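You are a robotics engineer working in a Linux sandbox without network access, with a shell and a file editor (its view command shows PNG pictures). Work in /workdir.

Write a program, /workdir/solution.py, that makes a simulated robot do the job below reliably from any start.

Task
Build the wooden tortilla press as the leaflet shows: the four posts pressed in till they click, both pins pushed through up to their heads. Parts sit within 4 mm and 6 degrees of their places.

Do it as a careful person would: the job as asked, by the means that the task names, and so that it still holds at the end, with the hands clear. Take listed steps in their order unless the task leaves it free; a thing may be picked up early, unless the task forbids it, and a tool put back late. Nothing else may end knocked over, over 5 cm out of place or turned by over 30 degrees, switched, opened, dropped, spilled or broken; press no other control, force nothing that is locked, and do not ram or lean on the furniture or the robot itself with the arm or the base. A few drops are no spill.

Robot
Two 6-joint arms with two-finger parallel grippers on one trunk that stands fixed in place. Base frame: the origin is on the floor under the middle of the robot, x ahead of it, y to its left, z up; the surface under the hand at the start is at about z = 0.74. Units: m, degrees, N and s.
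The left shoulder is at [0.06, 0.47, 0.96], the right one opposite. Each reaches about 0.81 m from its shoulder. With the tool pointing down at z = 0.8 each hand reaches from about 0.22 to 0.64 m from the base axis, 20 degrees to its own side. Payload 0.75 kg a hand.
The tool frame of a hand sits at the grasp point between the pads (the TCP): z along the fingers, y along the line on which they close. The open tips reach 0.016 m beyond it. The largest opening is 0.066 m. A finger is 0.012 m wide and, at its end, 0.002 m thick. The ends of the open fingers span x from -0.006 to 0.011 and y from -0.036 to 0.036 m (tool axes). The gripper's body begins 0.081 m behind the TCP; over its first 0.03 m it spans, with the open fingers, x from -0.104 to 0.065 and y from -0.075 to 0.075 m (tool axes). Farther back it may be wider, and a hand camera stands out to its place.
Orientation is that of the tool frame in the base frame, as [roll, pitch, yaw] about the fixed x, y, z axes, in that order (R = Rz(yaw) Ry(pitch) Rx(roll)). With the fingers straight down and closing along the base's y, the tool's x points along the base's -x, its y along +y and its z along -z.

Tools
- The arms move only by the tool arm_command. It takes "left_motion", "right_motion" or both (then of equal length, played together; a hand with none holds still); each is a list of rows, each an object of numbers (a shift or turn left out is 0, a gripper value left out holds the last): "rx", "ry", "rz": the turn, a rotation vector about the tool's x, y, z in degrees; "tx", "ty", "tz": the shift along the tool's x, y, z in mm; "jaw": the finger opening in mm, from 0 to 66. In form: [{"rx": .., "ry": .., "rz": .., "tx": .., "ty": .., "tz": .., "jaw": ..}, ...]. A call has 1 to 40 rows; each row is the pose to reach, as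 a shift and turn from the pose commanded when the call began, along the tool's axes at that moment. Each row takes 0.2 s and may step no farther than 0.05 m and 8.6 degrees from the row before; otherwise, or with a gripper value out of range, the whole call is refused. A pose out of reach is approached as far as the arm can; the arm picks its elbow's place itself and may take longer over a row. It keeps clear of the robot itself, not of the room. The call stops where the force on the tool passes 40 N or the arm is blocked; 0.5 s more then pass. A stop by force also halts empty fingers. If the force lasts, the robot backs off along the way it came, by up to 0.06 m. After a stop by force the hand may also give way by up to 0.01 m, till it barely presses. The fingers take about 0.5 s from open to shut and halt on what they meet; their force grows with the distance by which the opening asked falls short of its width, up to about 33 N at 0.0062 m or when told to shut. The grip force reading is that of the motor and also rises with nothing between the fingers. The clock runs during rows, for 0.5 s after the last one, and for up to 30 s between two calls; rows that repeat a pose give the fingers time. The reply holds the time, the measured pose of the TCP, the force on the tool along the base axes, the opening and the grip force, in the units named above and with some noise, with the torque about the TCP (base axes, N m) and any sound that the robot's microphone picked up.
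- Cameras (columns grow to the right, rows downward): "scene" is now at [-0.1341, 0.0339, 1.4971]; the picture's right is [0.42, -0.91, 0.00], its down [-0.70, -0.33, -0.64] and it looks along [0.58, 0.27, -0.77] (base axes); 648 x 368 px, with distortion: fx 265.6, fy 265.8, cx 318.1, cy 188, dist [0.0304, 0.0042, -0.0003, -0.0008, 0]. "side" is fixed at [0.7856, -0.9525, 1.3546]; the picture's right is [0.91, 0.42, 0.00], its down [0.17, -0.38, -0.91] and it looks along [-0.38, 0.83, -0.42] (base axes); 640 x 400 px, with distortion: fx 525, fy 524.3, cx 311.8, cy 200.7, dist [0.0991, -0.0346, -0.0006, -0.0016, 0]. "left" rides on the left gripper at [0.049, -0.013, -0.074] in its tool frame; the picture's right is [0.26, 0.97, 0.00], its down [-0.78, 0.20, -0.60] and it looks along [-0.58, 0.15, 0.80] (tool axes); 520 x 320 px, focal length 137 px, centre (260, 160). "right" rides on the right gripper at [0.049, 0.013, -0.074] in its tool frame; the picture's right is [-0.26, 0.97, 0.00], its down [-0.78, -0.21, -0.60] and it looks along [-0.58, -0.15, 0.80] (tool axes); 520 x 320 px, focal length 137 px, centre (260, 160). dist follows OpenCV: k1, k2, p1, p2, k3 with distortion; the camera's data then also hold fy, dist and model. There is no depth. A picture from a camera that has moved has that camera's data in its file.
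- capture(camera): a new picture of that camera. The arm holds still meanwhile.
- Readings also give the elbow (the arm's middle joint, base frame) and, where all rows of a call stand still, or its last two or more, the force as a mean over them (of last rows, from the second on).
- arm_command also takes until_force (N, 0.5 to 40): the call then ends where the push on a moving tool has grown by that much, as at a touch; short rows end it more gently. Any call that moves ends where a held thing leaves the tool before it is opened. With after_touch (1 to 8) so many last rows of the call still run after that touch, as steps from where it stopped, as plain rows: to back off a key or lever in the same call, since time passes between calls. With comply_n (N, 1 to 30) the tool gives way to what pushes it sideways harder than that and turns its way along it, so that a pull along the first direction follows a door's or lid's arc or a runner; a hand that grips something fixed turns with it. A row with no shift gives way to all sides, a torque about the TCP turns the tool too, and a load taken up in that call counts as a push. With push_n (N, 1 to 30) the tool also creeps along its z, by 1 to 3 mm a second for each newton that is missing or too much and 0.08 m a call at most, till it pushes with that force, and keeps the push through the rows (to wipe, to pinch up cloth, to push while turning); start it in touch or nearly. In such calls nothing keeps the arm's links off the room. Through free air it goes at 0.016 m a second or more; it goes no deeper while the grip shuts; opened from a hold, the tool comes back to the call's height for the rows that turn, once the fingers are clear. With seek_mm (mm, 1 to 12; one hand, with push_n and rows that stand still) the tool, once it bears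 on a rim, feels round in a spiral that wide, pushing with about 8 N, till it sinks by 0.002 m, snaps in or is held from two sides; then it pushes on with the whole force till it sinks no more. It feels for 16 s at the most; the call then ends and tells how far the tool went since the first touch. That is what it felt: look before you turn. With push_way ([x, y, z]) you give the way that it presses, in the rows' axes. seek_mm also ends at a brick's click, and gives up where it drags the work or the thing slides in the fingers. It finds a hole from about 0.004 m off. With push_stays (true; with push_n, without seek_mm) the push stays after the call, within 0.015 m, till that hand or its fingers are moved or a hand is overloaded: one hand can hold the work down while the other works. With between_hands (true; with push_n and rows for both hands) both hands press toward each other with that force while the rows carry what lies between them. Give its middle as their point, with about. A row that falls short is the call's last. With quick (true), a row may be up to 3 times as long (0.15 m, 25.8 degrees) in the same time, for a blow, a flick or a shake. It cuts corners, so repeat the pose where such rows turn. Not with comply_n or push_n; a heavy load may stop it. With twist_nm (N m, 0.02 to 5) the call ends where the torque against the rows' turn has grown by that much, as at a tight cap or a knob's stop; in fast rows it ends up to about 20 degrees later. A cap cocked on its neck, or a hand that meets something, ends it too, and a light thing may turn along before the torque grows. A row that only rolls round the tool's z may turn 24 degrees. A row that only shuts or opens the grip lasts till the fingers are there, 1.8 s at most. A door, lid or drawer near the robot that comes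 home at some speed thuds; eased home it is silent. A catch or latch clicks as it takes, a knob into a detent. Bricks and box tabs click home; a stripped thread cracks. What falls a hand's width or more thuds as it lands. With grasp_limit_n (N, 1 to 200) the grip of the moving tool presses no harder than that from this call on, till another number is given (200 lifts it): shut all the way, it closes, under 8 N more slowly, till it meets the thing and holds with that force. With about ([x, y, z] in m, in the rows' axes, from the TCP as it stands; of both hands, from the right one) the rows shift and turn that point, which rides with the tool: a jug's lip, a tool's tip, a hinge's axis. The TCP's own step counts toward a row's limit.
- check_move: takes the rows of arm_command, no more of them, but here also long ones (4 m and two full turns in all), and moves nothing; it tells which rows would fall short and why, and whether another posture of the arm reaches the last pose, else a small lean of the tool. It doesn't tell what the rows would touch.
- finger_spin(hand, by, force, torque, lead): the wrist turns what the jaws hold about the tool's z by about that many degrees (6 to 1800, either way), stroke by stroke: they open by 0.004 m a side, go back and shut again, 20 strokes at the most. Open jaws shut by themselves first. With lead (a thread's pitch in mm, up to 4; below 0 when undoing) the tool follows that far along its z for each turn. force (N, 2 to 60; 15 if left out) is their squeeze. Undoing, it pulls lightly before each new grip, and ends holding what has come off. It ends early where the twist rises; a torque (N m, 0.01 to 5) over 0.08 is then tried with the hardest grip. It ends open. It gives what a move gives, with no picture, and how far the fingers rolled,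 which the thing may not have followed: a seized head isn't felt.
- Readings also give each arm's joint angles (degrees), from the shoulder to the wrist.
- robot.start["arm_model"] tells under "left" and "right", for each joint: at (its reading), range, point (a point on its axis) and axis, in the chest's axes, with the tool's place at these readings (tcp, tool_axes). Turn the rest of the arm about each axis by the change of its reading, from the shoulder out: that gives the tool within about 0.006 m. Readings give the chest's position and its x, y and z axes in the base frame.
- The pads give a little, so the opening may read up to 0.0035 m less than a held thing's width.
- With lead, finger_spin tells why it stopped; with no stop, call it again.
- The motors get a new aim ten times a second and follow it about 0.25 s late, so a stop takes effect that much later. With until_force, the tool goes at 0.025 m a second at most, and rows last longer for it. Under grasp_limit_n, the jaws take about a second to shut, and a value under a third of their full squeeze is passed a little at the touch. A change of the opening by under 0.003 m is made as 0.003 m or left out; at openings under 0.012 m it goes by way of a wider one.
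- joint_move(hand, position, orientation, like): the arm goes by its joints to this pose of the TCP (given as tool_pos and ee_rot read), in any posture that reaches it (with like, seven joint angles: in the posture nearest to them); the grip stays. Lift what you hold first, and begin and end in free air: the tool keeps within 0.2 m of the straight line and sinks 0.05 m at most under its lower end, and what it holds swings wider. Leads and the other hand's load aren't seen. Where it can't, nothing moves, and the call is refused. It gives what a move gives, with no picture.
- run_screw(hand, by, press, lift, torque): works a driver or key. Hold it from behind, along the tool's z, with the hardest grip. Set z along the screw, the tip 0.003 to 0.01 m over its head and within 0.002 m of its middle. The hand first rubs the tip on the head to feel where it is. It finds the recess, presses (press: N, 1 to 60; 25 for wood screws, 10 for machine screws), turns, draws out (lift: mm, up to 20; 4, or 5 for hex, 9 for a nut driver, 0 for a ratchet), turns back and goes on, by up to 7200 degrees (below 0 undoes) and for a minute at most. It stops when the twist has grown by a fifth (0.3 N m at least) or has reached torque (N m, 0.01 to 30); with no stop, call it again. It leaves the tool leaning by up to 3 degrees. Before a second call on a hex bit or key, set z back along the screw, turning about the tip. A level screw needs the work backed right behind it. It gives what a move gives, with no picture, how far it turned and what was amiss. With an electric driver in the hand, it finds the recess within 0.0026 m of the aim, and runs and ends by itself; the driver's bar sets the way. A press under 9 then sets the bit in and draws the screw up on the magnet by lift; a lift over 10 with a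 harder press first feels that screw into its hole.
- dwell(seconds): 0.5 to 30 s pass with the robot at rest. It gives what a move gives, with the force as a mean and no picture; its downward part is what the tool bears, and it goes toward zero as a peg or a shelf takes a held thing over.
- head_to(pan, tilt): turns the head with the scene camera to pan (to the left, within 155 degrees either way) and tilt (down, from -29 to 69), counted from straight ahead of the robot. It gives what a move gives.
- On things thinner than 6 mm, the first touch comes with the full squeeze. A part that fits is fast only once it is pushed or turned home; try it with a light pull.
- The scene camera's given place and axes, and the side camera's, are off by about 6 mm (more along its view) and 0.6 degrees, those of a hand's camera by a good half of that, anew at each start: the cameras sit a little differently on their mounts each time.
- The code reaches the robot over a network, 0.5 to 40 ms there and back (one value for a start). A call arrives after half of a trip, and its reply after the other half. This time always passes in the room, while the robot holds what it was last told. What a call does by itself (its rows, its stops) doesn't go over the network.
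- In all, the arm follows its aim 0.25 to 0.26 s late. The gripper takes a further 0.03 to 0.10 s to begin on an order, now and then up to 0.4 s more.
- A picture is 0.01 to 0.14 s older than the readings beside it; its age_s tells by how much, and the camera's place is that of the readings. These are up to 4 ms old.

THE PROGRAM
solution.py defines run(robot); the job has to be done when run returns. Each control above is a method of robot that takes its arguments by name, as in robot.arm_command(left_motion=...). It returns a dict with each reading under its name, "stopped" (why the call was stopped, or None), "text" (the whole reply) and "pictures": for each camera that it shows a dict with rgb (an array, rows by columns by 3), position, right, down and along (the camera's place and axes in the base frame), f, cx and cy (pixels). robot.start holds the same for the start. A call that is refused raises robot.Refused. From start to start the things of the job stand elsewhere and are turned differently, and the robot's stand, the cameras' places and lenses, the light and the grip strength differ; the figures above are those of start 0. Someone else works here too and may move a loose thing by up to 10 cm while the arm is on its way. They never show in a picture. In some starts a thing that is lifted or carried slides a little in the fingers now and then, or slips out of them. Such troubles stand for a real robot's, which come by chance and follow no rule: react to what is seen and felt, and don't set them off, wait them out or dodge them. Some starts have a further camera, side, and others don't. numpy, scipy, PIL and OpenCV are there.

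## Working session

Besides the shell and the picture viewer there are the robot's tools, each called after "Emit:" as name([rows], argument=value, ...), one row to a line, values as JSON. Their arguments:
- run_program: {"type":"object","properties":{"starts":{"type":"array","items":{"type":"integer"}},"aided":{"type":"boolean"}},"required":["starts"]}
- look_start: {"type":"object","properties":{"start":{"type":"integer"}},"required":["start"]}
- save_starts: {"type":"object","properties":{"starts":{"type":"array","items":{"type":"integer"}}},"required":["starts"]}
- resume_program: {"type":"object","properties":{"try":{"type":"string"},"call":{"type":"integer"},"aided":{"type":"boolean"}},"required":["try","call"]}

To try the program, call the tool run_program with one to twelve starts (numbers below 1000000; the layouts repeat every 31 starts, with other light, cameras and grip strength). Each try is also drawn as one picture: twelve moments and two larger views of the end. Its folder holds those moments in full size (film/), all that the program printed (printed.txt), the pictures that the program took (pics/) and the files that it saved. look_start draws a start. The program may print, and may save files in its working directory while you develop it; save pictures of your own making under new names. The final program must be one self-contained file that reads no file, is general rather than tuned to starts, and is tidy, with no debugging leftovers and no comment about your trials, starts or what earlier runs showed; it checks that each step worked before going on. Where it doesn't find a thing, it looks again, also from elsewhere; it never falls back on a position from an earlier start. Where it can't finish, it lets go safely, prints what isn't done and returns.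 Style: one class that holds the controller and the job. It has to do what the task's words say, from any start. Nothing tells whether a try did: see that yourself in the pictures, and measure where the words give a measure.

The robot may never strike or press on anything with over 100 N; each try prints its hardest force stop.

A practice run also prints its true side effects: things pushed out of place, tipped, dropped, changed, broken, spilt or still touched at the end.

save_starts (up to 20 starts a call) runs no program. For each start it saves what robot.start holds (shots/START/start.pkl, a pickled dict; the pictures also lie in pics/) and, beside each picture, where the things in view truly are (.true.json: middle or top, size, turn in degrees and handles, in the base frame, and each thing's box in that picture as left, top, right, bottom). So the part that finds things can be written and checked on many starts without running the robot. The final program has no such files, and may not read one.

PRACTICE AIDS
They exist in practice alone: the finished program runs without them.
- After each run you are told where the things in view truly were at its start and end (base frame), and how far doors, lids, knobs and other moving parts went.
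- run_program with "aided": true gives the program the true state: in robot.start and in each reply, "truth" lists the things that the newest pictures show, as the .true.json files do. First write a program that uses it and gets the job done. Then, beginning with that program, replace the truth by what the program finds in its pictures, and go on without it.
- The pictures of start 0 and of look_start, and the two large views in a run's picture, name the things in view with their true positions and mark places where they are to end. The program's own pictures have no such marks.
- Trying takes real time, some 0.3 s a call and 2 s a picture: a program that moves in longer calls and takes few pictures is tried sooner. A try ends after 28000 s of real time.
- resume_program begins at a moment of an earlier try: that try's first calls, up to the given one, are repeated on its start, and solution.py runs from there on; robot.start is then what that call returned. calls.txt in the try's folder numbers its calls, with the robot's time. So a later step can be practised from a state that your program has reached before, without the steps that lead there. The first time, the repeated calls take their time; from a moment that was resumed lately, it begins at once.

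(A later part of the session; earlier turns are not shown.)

```bash
cd /workdir && cat src/a_geom.py src/bb_steps.py
```

```text
"""Builds the wooden tortilla press with two arms.

One Kalman filter holds the poses of all things and the errors of the arms and cameras. It is fed by fitting the
edges of solid models to the pictures. Grasps, handovers and paths are searched for on that estimate.
Lengths are in metres and angles in degrees, except in the shapes, which are drawn in millimetres.
"""
from functools import lru_cache
from types import SimpleNamespace as Record

import cv2
import numpy as np
from scipy.linalg import block_diag
from scipy.ndimage import gaussian_filter
from scipy.spatial import ConvexHull
from scipy.spatial.transform import Rotation

MM = 0.001
TABLE = 0.74
X, Y, Z = np.eye(3)
norm = np.linalg.norm


# ---------------------------------------------------------------- poses

def shift(*offset):
    """The pose(s) that only shift, given as x, y, z or as an array of vectors."""
    offset = np.asarray(offset if len(offset) == 3 else offset[0], float)
    pose = np.tile(np.eye(4), offset.shape[:-1] + (1, 1))
    pose[..., :3, 3] = offset
    return pose


def turn(axis, degrees):
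    """The pose(s) that only turn about a unit axis."""
    angle = np.radians(degrees)[..., None, None]
    cross = np.zeros((4, 4))
    cross[:3, :3] = np.cross(np.eye(3), axis)
    return np.eye(4) + np.sin(angle) * cross + (1 - np.cos(angle)) * (cross @ cross)


def frame(y_axis, z_axis, origin=(0, 0, 0)):
    pose = shift(origin)
    pose[:3, :3] = np.c_[np.cross(y_axis, z_axis), y_axis, z_axis]
    return pose


def inverse(pose):
    result = pose.copy()
    result[..., :3, :3] = np.swapaxes(pose[..., :3, :3], -1, -2)
    result[..., :3, 3:] = -result[..., :3, :3] @ pose[..., :3, 3:]
    return result


def apply(pose, points):
    return points @ np.swapaxes(pose[..., :3, :3], -1, -2) + pose[..., None, :3, 3]


def from_twist(twist):
    """A pose from a shift and a rotation vector in radians."""
    pose = shift(twist[:3])
    pose[:3, :3] = cv2.Rodrigues(np.array(twist[3:], float))[0]
    return pose


def to_twist(pose):
    return np.r_[pose[:3, 3], Rotation.from_matrix(pose[:3, :3]).as_rotvec()]


def adjoint(pose):
    rotation = pose[:3, :3]
    return np.block([[rotation, np.cross(np.eye(3), pose[:3, 3]) @ rotation], [np.zeros((3, 3)), rotation]])


def spread(millimetres, degrees):
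    """The covariance of a twist with these standard deviations."""
    return np.diag(np.r_[np.ones(3) * millimetres * MM, np.ones(3) * np.radians(degrees)] ** 2)


def unit(vector):
    return vector / (norm(vector, axis=-1, keepdims=True) + 1e-12)


def combinations(*axes):
    """One array for each of the axes, which together list all combinations of their values."""
    return np.array(np.meshgrid(*axes, indexing="ij")).reshape(len(axes), -1)


def angle_between(a, b):
    return np.degrees(np.arccos(np.clip((a * b).sum(-1), -1, 1)))


# ---------------------------------------------------------------- the arms

SHOULDERS = {"left": np.array([0.06, 0.47, 0.96]), "right": np.array([0.06, -0.47, 0.96])}
UPPER_ARM, ELBOW_SET, FOREARM, HAND = 0.30585, 11.227, 0.3, 0.1998
JOINT_AXES = (Z, Y, Y, Z, Y, Z)
LINKS = (shift(0, 0, 0), shift(0, 0, 0), shift(UPPER_ARM * turn(Y, ELBOW_SET)[:3, 2]), shift(0, 0, 0),
         shift(0, 0, FOREARM), shift(0, 0, 0))
STIFFNESS = np.radians([72, 265, 227, 55, 100, 30])
JOINT_RANGE = np.array([[-175, -104, 15, -175, -105, -175], [175, 70, 178, 175, 126, 175.0]])


def chain(side, joints):
    """The frames of the six joints and of the tool."""
    frames, pose = [], shift(SHOULDERS[side])
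    for i, (link, axis) in enumerate(zip(LINKS, JOINT_AXES)):
        pose = pose @ link @ turn(axis, joints[..., i])
        frames.append(pose)
    return frames + [pose @ shift(0, 0, HAND)]


def joint_torques(frames, point, force):
    """The torque about each joint of a force at a point of the hand."""
    return np.array([joint[:3, :3] @ axis @ np.cross(point - joint[:3, 3], force)
                     for joint, axis in zip(frames, JOINT_AXES)])


def telling(side, joints):
    """A matrix that keeps the part of a change of the joints which shows at the tool."""
    frames = chain(side, joints)
    axes = np.array([joint[:3, :3] @ axis for joint, axis in zip(frames, JOINT_AXES)])
    moves = np.c_[np.radians(np.cross(axes, frames[6][:3, 3] - np.array(frames)[:6, :3, 3])) / MM, 3 * axes]
    return np.linalg.solve(moves @ moves.T + 1.5 * np.eye(6), moves @ moves.T)


def gravity_torques(frames, payload):
    """The torque of the arm's weight and of a payload about each joint."""
    places = [frames[2][:3, 3], frames[4][:3, 3], (frames[4][:3, 3] + frames[6][:3, 3]) / 2, frames[6][:3, 3]]
    weights = 9.81 * np.array([1.0, 0.7, 0.7, payload])
    return np.array([frames[i][:3, :3] @ JOINT_AXES[i] @ np.cross(weights @ (places - frames[i][:3, 3]) if i < 2 else
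                                                                  weights[1:] @ (places[1:] - frames[i][:3, 3]), -Z)
                     for i in range(6)])


def hand_camera_mount(side):
    way = 1 if side == "left" else -1
    pose = shift(0.0487, -0.0128 * way, -0.0742)
    pose[:3, :3] = Rotation.from_matrix([[0.2561 * way, -0.7752, -0.5774], [0.9666, 0.2049 * way, 0.1538 * way],
                                         [-0.0009 * way, -0.5975, 0.8018]]).as_matrix()
    return pose


def postures(side, tool):
    """The joint angles that reach the tool pose(s), for both ways to bend the wrist; NaN out of reach."""
    wrist = tool[..., :3, 3] - HAND * tool[..., :3, 2] - SHOULDERS[side]
    waist = np.degrees(np.arctan2(wrist[..., 1], wrist[..., 0]))
    cosine = ((wrist ** 2).sum(-1) - UPPER_ARM ** 2 - FOREARM ** 2) / (2 * UPPER_ARM * FOREARM)
    bend = np.arccos(np.where(np.abs(cosine) < 1, cosine, np.nan))
    lean = (np.arctan2(norm(wrist[..., :2], axis=-1), wrist[..., 2])
            - np.arctan2(FOREARM * np.sin(bend), UPPER_ARM + FOREARM * cosine))
    shoulder, elbow = np.degrees(lean) - ELBOW_SET, np.degrees(bend) + ELBOW_SET
    rest = turn(Y, -shoulder - elbow) @ turn(Z, -waist) @ tool
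    pitch = np.degrees(np.arccos(np.clip(rest[..., 2, 2], -1, 1)))
    return np.stack([np.stack([waist, shoulder, elbow,
                               np.degrees(np.arctan2(way * rest[..., 1, 2], way * rest[..., 0, 2])), way * pitch,
                               np.degrees(np.arctan2(way * rest[..., 2, 1], -way * rest[..., 2, 0]))], -1)
                     for way in (1, -1)], -2)


def in_range(joints):
    return (joints > JOINT_RANGE[0]).all() and (joints < JOINT_RANGE[1]).all()


def strain(joints):
    """How awkward a posture is: grows near the joints' stops and near straight joints, infinite beyond."""
    room = np.minimum(joints - JOINT_RANGE[0], JOINT_RANGE[1] - joints)
    room = np.concatenate([(room - [3, 1.5, 3, 5, 4, 5]) / [10, 5, 10, 20, 12, 15],
                           (joints[..., 2:3] - ELBOW_SET - 13) / 22, (np.abs(joints[..., 4:5]) - 10) / 20], -1)
    cost = (2 * np.clip(1 - room, 0, 1) ** 2).sum(-1) + (joints[..., 3] / 110) ** 2 + 0.3 * (joints[..., 4] < 0)
    return np.where((room > 0).all(-1), cost, np.inf)


# ---------------------------------------------------------------- shapes

COLOURS = dict(table=(205, 165, 115), brown=(180, 108, 70), green=(70, 170, 70), red=(235, 65, 65),
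               yellow=(250, 215, 60), pine=(245, 215, 155), beech=(225, 188, 122), hole=(45, 25, 18),
               pine_hole=(110, 75, 40), green_hole=(18, 45, 16), red_hole=(70, 14, 12),
               black=(45, 42, 45), steel=(240, 235, 228), robot=(35, 33, 35),
               green_dot=(90, 200, 90), red_dot=(240, 90, 90), paper=(235, 235, 235))


def box(x0, x1, y0, y1, z0, z1):
    return [(x, y, z) for x in (x0, x1) for y in (y0, y1) for z in (z0, z1)]


def arc(u, v, radius, start=0, end=360, pieces=16):
    angles = np.radians(np.linspace(start, end, pieces + 1))
    return list(zip(u + radius * np.cos(angles), v + radius * np.sin(angles)))


def along_y(profile, *ys):
    return [(x, y, z) for x, z in profile for y in ys]


def make_solid(corners, colour):
    """A convex solid with its planes and with samples of its edges: place, way, both normals, length."""
    corners = np.unique(np.round(np.array(corners, float) * MM, 7), axis=0)
    hull = ConvexHull(corners)
    planes = hull.equations[np.unique(np.round(hull.equations, 4), axis=0, return_index=True)[1]]
    samples = []
    for i, face in enumerate(hull.simplices):
        for k, j in enumerate(hull.neighbors[i]):
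            normals = hull.equations[[i, j], :3]
            a, b = corners[np.delete(face, k)]
            length = norm(b - a)
            if j > i and normals[0] @ normals[1] < 0.9995 and length > 1.2 * MM:
                count = int(np.clip(round(length / (1.5 * MM)), 1, 100))
                samples += [np.r_[a + (b - a) * (n + 0.5) / count, (b - a) / length, normals.ravel(), length / count]
                            for n in range(count)]
    return Record(corners=corners, planes=planes, colour=COLOURS[colour], edges=np.array(samples),
                  faces=corners[hull.simplices], normals=hull.equations[:, :3])


def make_model(*parts, creases=True):
    """What a camera sees of a thing: a set of coloured convex solids, with or without the edges within a colour."""
    solids = [make_solid(*part) for part in parts]
    most = max(len(solid.planes) for solid in solids)
    corners = np.vstack([solid.corners for solid in solids])
    middle = (corners.min(0) + corners.max(0)) / 2
    return Record(planes=np.array([solid.planes[np.arange(most) % len(solid.planes)] for solid in solids]),
                  colours=np.array([solid.colour for solid in solids], float),
                  edges=np.vstack([solid.edges for solid in solids]),
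                  owner=np.concatenate([[i] * len(solid.edges) for i, solid in enumerate(solids)]),
                  corners=corners, middle=middle, radius=norm(corners - middle, axis=1).max(), creases=creases,
                  solids=solids)


def surface(model):
    """Points spread over the outside of a model, with their normals, their solids and the area of each."""
    faces, normals = (np.vstack([getattr(solid, name) for solid in model.solids]) for name in ("faces", "normals"))
    owners = np.concatenate([[i] * len(solid.faces) for i, solid in enumerate(model.solids)])
    areas = np.cumsum(norm(np.cross(faces[:, 1] - faces[:, 0], faces[:, 2] - faces[:, 0]), axis=1) / 2)
    count = max(400, int(areas[-1] / 0.014 ** 2))
    index = np.searchsorted(areas, (np.arange(count) + 0.5) / count * areas[-1])
    points = np.einsum("nk,nkc->nc", np.random.default_rng(0).dirichlet(np.ones(3), count), faces[index])
    beyond = model.planes[..., :3] @ (points + 1e-5 * normals[index]).T + model.planes[..., 3:]
    outside = (beyond.max(1) > 0).all(0)
    return Record(points=points[outside], normals=normals[index][outside], solids=owners[index][outside],
                  area=areas[-1] / count)


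def make_blocks(*bounds):
    """What a thing takes up: boxes, each as its pose and half sizes."""
    return [(shift(np.reshape(b, (3, 2)).mean(1) * MM), np.diff(np.reshape(b, (3, 2))).ravel() * MM / 2)
            for b in bounds]


def skin(blocks, step):
    """Points on the faces of boxes."""
    points = []
    for pose, half in blocks:
        grid = np.stack(np.meshgrid(*[np.linspace(-1, 1, int(np.ceil(2 * h / step)) + 1) for h in half]), -1)
        grid = grid.reshape(-1, 3)
        points.append(apply(pose, grid[np.abs(grid).max(1) == 1] * half))
    return np.vstack(points)


def placed(pose, blocks):
    return [(pose @ own, half) for own, half in blocks]


def distances(points, blocks, limit=0.03):
    """Each point's distance from the nearest box, negative inside, and at most the limit."""
    flat = points.reshape(-1, 3).astype(np.float32)
    result = np.full(len(flat), limit, np.float32)
    if len(flat):
        columns = np.ascontiguousarray(flat.T)
        low, high = columns.min(1), columns.max(1)
        for pose, half in blocks:
            middle, extent = pose[:3, 3], np.abs(pose[:3, :3]) @ half + limit
            if (middle + extent > low).all() and (middle - extent < high).all():
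                near = np.flatnonzero(np.logical_and.reduce(
                    [np.abs(columns[i] - np.float32(middle[i])) < extent[i] for i in range(3)]))
                beyond = np.abs(pose[:3, :3].T @ (columns[:, near] - middle[:, None])) - half[:, None]
                gap = norm(np.maximum(beyond, 0), axis=0) + np.minimum(beyond.max(0), 0)
                result[near] = np.minimum(result[near], gap)
    return result.reshape(points.shape[:-1])



def make_step(name, kind, place, way, hover, rim, tilt, sight, host="base", short=0, probe=1.3, tolerance=2.0,
              joins=None):
    """A part's place on its host and the way it goes in; from how far off it starts and where its lead meets the
    rim; how well a tilted hand does for it and how much it matters to see its lead; by how much it is first left
    short of its place; how far aside it is tried, and how far aside it may end; what it joins to the posts. With
    less to go than lodged, it stays in when it is let go."""
    place = shift(np.array(place) * MM)
    return Record(name=name, kind=kind, host=host, place=place, entered=shift(-way * short * MM) @ place, way=way,
                  hover=hover * MM, rim=rim * MM, tilt=tilt, sight=sight, short=short * MM, probe=probe * MM,
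                  tolerance=tolerance * MM, joins=joins, slot=kind not in ("plate", "lever"), clicks="post" in kind,
                  lodged=(short + 6 if short else rim - 5) * MM)


def pin_step(joins, x, z):
    return make_step(f"pin of the {joins}", "pin", (x, -POST_Y - POST_HALF, z), Y, 45, 26, 45, 0, short=52, probe=2.8,
                     joins=joins)


STEPS = (
    [make_step(f"{colour} post {n + 1}", kind, (x, y, 0), -Z, 45, 16, 25, 1.5)
     for colour, kind, x in (("green", "short post", -HINGE), ("red", "tall post", HINGE))
     for n, y in enumerate((-POST_Y, POST_Y))]
    + [make_step("top plate", "plate", (0, 0, 0), -Z, 110, 30, 40, 0, tolerance=2.5),
       pin_step("plate", -HINGE, LOW_HOLE),
       make_step("pressure block", "block", (0, 0, RIB_TOP), -Z, 45, 12, 35, 1, host="plate", tolerance=3),
       make_step("lever", "lever", (HINGE, 0, HIGH_HOLE), -Z, 55, 27, 40, 0),
       pin_step("lever", HINGE, HIGH_HOLE)])
NEAR_POST, FAR_POST = 68 * MM, 20 * MM  # what a pin has left to go once it is well into the one post, and the other
```

```bash
cd /workdir && cat src/b_shapes.py
```

```text
PAD = np.array([(x, 0, z) for z in range(-7, 16, 2) for x in range(-5, 14, 2)
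                if -1 - 0.18 * (16 - z) <= x <= 9 + 0.22 * (16 - z)]) * MM
TIP, WIDEST = np.array([4, 0, 16]) * MM, 66 * MM


def make_grips(axis, width, face, points, angles=range(0, 360, 15)):
    """Tool poses that close along the axis at these points of a face, each with its width and its weakness."""
    low, high = (np.reshape(face, (3, 2)) * MM).T
    grips = []
    for point in np.array(points) * MM:
        for angle in angles:
            approach = turn(axis, angle)[:3, :3] @ (-Y if axis[2] else -Z)
            for depth in (4 * MM, 10 * MM):
                for way in (1, -1):
                    pose = frame(way * axis, approach, point + depth * approach) @ shift(-TIP)
                    pad = apply(pose, PAD)
                    area = ((pad >= low) & (pad <= high)).all(1).sum() * 4
                    if area >= 48:
                        grips.append((pose, width * MM, 90 / area))
    return grips


def make_shape(parts, bounds, grips=(), symmetry=(Z, 1), lead=(0, 0, 0), centre=(0, 0, 0), mass=0.0,
               blur=(0.25, 0.2), lies=((X, 0),), wobble=(0.3, 0.2), hole=None):
    """A kind of thing. Its lead is the point that has to find its place; its centre is that of its mass; its blur is
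    how far off it may seem to be; it lies turned in one of the given ways, to within its wobble."""
    blocks = make_blocks(*bounds)
    shape = Record(model=make_model(*parts), blocks=blocks, mass=mass, blur=spread(*blur), wobble=wobble, hole=hole,
                   symmetries=turn(symmetry[0], np.arange(symmetry[1]) * 360 / symmetry[1]),
                   lead=np.array(lead) * MM, centre=np.array(centre) * MM)
    shape.holders = ("base", "board", "plate", "rest") if 0 < mass < 0.2 else ()
    shape.surface, shape.skin = surface(shape.model), skin(blocks, 14 * MM if grips else 40 * MM)
    shape.lies = np.array([turn(*way) @ shift(-shape.model.middle) for way in lies])
    shape.lies[:, 2, 3] -= apply(shape.lies, shape.model.corners)[..., 2].min(1)
    if grips:
        poses, widths, weakness = map(np.array, zip(*grips))
        leverage = norm(apply(poses, PAD).mean(1) - shape.centre, axis=1) * mass * 250
        shape.grips = (shape.symmetries[:, None] @ poses).reshape(-1, 4, 4)
        shape.widths, shape.weakness = (np.tile(a, symmetry[1]) for a in (widths, weakness + leverage))
    return shape


def make_post(hole, tenon, colour, holds):
    points = [(0, 0, z) for z in holds]
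    return make_shape(
        [(along_y(arc(0, hole, 14.7, 0, 180, 8) + [(-14.7, 0), (14.7, 0)], -7.15, 7.15), colour),
         (box(-tenon, tenon, -4.2, 4.2, -16, 0.5), "pine"),
         (along_y(arc(0, hole, 4, pieces=12), -7.18, 7.18), colour + "_hole")],
        [(-15, 15, -7.3, 7.3, 0, hole + 8), (-10, 10, -7.3, 7.3, hole, hole + 15), (-tenon, tenon, -4.2, 4.2, -16, 0)],
        make_grips(X, 30, (-1, 1, -6.5, 6.5, 0, hole + 2), points)
        + make_grips(Y, 14.6, (-14, 14, -1, 1, 0, hole + 12), points + [(0, 0, hole + 2)]),
        (Z, 2), lead=(0, 0, -16), centre=(0, 0, hole / 2 + 3), mass=0.0004 * hole, lies=((X, 90), (Y, 90), (X, 0)),
        wobble=(0.4, 0.7), hole=hole * MM)


HINGE, POST_Y, POST_HALF = 101.7, 23.5, 7.3
LOW_HOLE, HIGH_HOLE, RIB_TOP = 31, 80, 46
SHAPES = {
    "base": make_shape(
        [(box(-130, 130, -85, 85, -22, 0), "brown")]
        + [(box(x - half, x + half, y - 4.6, y + 4.6, -1, 0.03), "hole")
           for x, half in ((-HINGE, 7.25), (HINGE, 10.6)) for y in (-POST_Y, POST_Y)]
        + [([(u, v, z) for u, v in arc(x, y, 9) for z in (-1, 0.03)], colour)
           for x, colour in ((-HINGE, "green_dot"), (HINGE, "red_dot")) for y in (-60, 60)],
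        [(-130, 130, -85, 85, -22, 0)]),
    "plate": make_shape(
        [(box(-85, 85, -85, 85, 0, 15.5), "brown"),
         (along_y(arc(-HINGE, LOW_HOLE, 14.7, 90, 270, 8) + [(78, 15), (78, 45.7)], -15, 15), "brown"),
         (box(-15.2, 15.2, -5.1, 5.1, 45, 45.73), "hole"),
         (along_y(arc(-HINGE, LOW_HOLE, 4.3, pieces=12), -15.03, 15.03), "hole")],
        [(-85, 85, -85, 85, 0, 16), (-117, 78, -15, 15, 16, RIB_TOP)],
        make_grips(Y, 30, (-100, 76, -1, 1, 16, RIB_TOP), [(x, 0, 31) for x in (-15, -6, 3)], range(-45, 46, 15)),
        lead=(-HINGE, 0, LOW_HOLE), centre=(-6, 0, 15), mass=0.4),
    "short post": make_post(LOW_HOLE, 7.1, "green", (7, 16, 24)),
    "tall post": make_post(HIGH_HOLE, 10.6, "red", (9, 25, 42, 58, 72)),
    "block": make_shape(
        [(box(-29.75, 29.75, -14.75, 14.75, 0.25, 21.75), "yellow"),
         (box(-14.5, 14.5, -4.5, 4.5, -12, 0.5), "pine")],
        [(-30, 30, -15, 15, 0, 22), (-14.5, 14.5, -4.5, 4.5, -12, 0)],
        make_grips(Y, 30, (-29, 29, -1, 1, 1, 21), [(x, 0, 12) for x in (-20, -10, 0, 10, 20)])
        + make_grips(Z, 22, (-29, 29, -14, 14, 10, 12), [(x, 0, 11) for x in (-25, 25)])
        + make_grips(X, 60, (-1, 1, -14, 14, 1, 21), [(0, 0, 12)]),
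        (Z, 2), lead=(0, 0, -12), centre=(0, 0, 10), mass=0.03,
        lies=((X, 0), (X, 90), (X, 180), (X, 49), (X, 20), (Y, 20), (Y, 38), (Y, 90)), wobble=(1, 2)),
    "lever": make_shape(
        [(along_y(arc(0, 0, 12, -90, 90, 8) + [(-161, 12), (-161, -12)], -15, 15), "beech"),
         ([(x, u, v) for x, r in ((-160, 8.6), (-215, 11.8), (-226, 11), (-232, 7), (-234, 3))
           for u, v in arc(0, 0, r)], "beech"),
         (along_y(arc(0, 0, 4.3, pieces=12), -15.03, 15.03), "pine_hole")],
        [(-161, 12, -15, 15, -12, 12), (-234, -161, -12, 12, -12, 12)],
        make_grips(Y, 30, (-160, 5, -1, 1, -11, 11), [(-x, 0, 0) for x in range(30, 151, 20)], range(-60, 61, 15))
        + make_grips(Z, 24, (-160, 5, -14, 14, -1, 1), [(-x, 0, 0) for x in (50, 100, 150)], range(-45, 46, 15)),
        (X, 2), centre=(-98, 0, 0), mass=0.1, lies=((X, 0), (X, 90))),
    "pin": make_shape(
        [(along_y(arc(0, 0, 9.2), -15.7, 0), "black"),
         (along_y(arc(0, 0, 3.9), -1, 70) + along_y(arc(0, 0, 1.8), 77, 78), "steel")],
        [(-8.5, 8.5, -16, 0, -8.5, 8.5), (-3.7, 3.7, 0, 78, -3.7, 3.7)],
        make_grips(X, 18.5, (-1, 1, -16, 0, -4, 4), [(0, -8, 0), (0, -11, 0)], range(-60, 61, 15))
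        + make_grips(X, 7.8, (-1, 1, 0, 69, -3, 3), [(0, y, 0) for y in (14, 27, 36, 45, 58)], range(-45, 46, 15)),
        (Y, 24), lead=(0, 78, 0), centre=(0, 27, 0), mass=0.035, blur=(0.6, 1.0), lies=((X, 0), (X, -4)),
        wobble=(1, 1)),
    "board": make_shape(
        [(box(-110, 110, -60, 60, -20, 0), "pine")]
        + [(box(x - half, x + half, y - 5.3, y + 5.3, -1, 0.03), "pine_hole")
           for x, y, half in ((-75, -30, 7.6), (0, -30, 7.6), (70, -30, 15.7), (-40, 35, 11.1), (40, 35, 11.1))],
        [(-110, 110, -60, 60, -20, 0)]),
    "rest": make_shape(
        [(box(-70, 70, -35, 35, 0, 5), "beech")]
        + [(box(-60, 60, y - 4.8, y + 4.8, 4, 18), "beech") for y in (-20, 25)],
        [(-70, 70, -35, 35, 0, 5)] + [(-60, 60, y - 4.8, y + 4.8, 0, 25) for y in (-20, 25)]),
    "leaflet": make_shape(
        [([(x, y, z) for x in (-210, 210) for y, z in ((-96, 0), (-94, 0), (50, 265), (52, 264))], "paper")],
        [(-210, 210, -96 + 0.54 * z, 96, 0, z + 30) for z in range(0, 265, 30)], blur=(3, 1), wobble=(2, 1)),
}

PLATFORM = (-250, 170, -650, 650, 783, 833)
PLATFORM_MODEL, PLATFORM_BLOCKS = make_model((box(*PLATFORM), "robot")), make_blocks(PLATFORM)

# A finger's sections as z, least x, greatest x and thickness; the gripper's body; both in the tool's frame.
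FINGER = ((15.85, -1.05, 8.9, 0.15), (-15, -6.6, 15.8, 11.7))
FINGER_ROOM = ((16, -2, 10, 2), (0, -6, 12.5, 8), (-15, -12, 16, 14), (-30, -20, 21, 21), (-50, -28, 32, 24),
               (-78, -21, 25, 22))
BODY = ((-33, 25, -75, 75, -105, -77), (25, 62, -20, 20, -92, -72), (-104, -30, -24, 24, -130, -90),
        (-35, 35, -35, 35, -230, -105))


def finger_corners(sections, way):
    return [(x, way * y, z) for z, x0, x1, thick in sections for x in (x0, x1) for y in (0, thick)]


def finger_skin():
    heights = np.r_[16:-8:-3, -8:-79:-7]
    sections = [np.interp(-heights, *(np.array(FINGER_ROOM)[:, [0, i]] * [-1, 1]).T) for i in (1, 2, 3)]
    return np.array([(x, y, z) for z, x0, x1, thick in zip(heights, *sections)
                     for x in np.linspace(x0, x1, 4) for y in (0, thick)]) * MM


FINGERTIP_MODELS = [make_model((finger_corners(FINGER, way), "robot"), creases=False) for way in (1, -1)]
KNUCKLE_MODELS = [make_model((finger_corners(((-14, -7.5, 16, 12), (-34, -13, 26, 22), (-44, -17, 32, 24),
                                              (-54, -21, 32, 24), (-78, -21, 25, 24)), way), "robot"))
                  for way in (1, -1)]
BODY_MODEL = make_model(*[(box(*bounds), "robot") for bounds in BODY])
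LIMB_BOUNDS = (-30, 30, -35, 35, -30, 330)
LIMB_MODEL, LIMB_BLOCKS = make_model((box(*LIMB_BOUNDS), "robot")), make_blocks(LIMB_BOUNDS)
BODY_BLOCKS = make_blocks(*BODY)
FINGER_BLOCKS = [make_blocks(*[(lower[1], lower[2], *sorted((0, way * lower[3])), lower[0], upper[0])
                               for upper, lower in zip(FINGER_ROOM, FINGER_ROOM[1:])]) for way in (1, -1)]
FINGER_SKIN, BODY_SKIN = finger_skin(), skin(BODY_BLOCKS, 30 * MM)
SKIN_MARGIN = np.clip(-0.08 * np.r_[FINGER_SKIN[:, 2], FINGER_SKIN[:, 2], BODY_SKIN[:, 2]] - 0.002, 0, 0.01)


def gripper_skin(opening):
    """Points on the gripper for the given opening(s)."""
    finger = FINGER_SKIN + np.multiply.outer(opening, Y / 2)[..., None, :]
    body = np.broadcast_to(BODY_SKIN, finger.shape[:-2] + BODY_SKIN.shape)
    return np.concatenate([finger, finger * [1, -1, 1], body], -2)


def hidden(points):
    """How far points, given in the tool's frame, are beyond the view of its camera or behind the fingers."""
    bearing = np.degrees(np.arctan2(points[..., 0] - 0.0487, points[..., 2] + 0.0742))
    return np.clip((bearing - 5) / 12, 0, 1) + np.clip((-27 - bearing) / 8, 0, 1)


def make_nudges():
    """Tool poses, in a pin's frame, in which the shut fingers touch the end of its head."""
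    roll, lean, spin = combinations(range(0, 360, 15), range(-45, 46, 15), range(0, 360, 30))
    tools = turn(Y, roll) @ shift(0, 0, 1 * MM) @ turn(X, 180 + lean) @ turn(Z, spin) @ shift(-TIP)
    outlines = [[(x, way * thick, z) for x in np.linspace(x0, x1, 5) for way in (1, -1)] for z, x0, x1, thick in FINGER]
    points = apply(tools, np.linspace(*outlines, 32).reshape(-1, 3) * MM)
    foremost = np.where(norm(points[..., ::2], axis=2) < 9 * MM, points[..., 1], -1).max(1)
    return shift(np.outer(-15.7 * MM - foremost, Y)) @ tools


def gripper_blocks(opening):
    return (BODY_BLOCKS + placed(shift(0, opening / 2, 0), FINGER_BLOCKS[0])
            + placed(shift(0, -opening / 2, 0), FINGER_BLOCKS[1]))


def make_field(blocks, bounds, cell):
    """A quick way to the distance of points from boxes."""
    low, high = np.reshape(bounds, (3, 2)).T * MM
    axes = [np.arange(a, b, cell) for a, b in zip(low, high)]
    table = distances(np.stack(np.meshgrid(*axes, indexing="ij"), -1), blocks, 0.012)
    return lambda *point: table[tuple(((point[i] - np.float32(low[i] - cell / 2)) / np.float32(cell)).astype(np.int32)
                                      .clip(0, len(axes[i]) - 1) for i in range(3))]


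SWEPT_FINGER = make_field(FINGER_BLOCKS[0] + placed(shift(0, 0.004, 0), FINGER_BLOCKS[0])
                          + placed(shift(0, 0.008, 0), FINGER_BLOCKS[0]), (-44, 48, -14, 48, -94, 31), MM)
NUDGES = make_nudges()
SOLID_BODY = make_field(BODY_BLOCKS, (-120, 80, 0, 92, -250, -55), 3 * MM)


def standoff(shape, grip):
    """How far the tool is drawn back from a grip for its fingertips to be clear of the part."""
    points = apply(inverse(grip), shape.skin) - TIP
    return max(0.03, 0.007 - points[np.abs(points[:, 0]) < 0.012, 2].min(initial=0))


def handovers(shape, grip, width):
    """What it costs to hand the part over from this grip to each of the shape's grips."""
    relative = (inverse(grip) @ shape.grips).astype(np.float32)
    apart = np.degrees(np.arccos(relative[:, 2, 2].clip(-1, 1)))
    gap = np.where(apart > 55, shape.leeway, 0)
    finger = FINGER_SKIN + 0.008 * Y * (FINGER_SKIN[:, 1:2] > 0)
    for taken in np.unique(shape.widths):
        points = np.vstack([(finger + Y * taken / 2) * [1, way, 1] for way in (1, -1)] + [BODY_SKIN])
        for thin in (23, 1):
            rows = np.flatnonzero((shape.widths == taken) & (gap > 2.5 * MM))
            some = np.c_[points, np.ones(len(points))][::thin].T.astype(np.float32)
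            x, y, z = (relative[rows, i] @ some for i in range(3))
            y = np.abs(y)
            room = np.minimum(SWEPT_FINGER(x, y - np.float32(width / 2), z), SOLID_BODY(x, y, z) - 0.003)
            gap[rows] = np.minimum(gap[rows], room.min(1))
    cost = 2 + ((apart - 105) / 50) ** 2 + 4 * np.maximum(1 - gap / 0.009, 0) ** 2
    return np.where(gap > 2.5 * MM, cost, np.inf).astype(np.float32)


def handover_table(shape):
    """The handovers from each grip, without its like ones. A heavy part is not handed over."""
    if not hasattr(shape, "table"):
        own = len(shape.grips) // len(shape.symmetries)
        points = apply(shape.grips[:own], gripper_skin(np.minimum(shape.widths[:own] + 0.016, WIDEST)))
        leeway = 2 * (distances(points, shape.blocks) - SKIN_MARGIN).min(1) * (shape.mass < 0.2)
        shape.leeway = np.tile(leeway, len(shape.symmetries))
        shape.table = np.array([handovers(shape, *grip) for grip in zip(shape.grips[:own], shape.widths)])
    return shape.table
```

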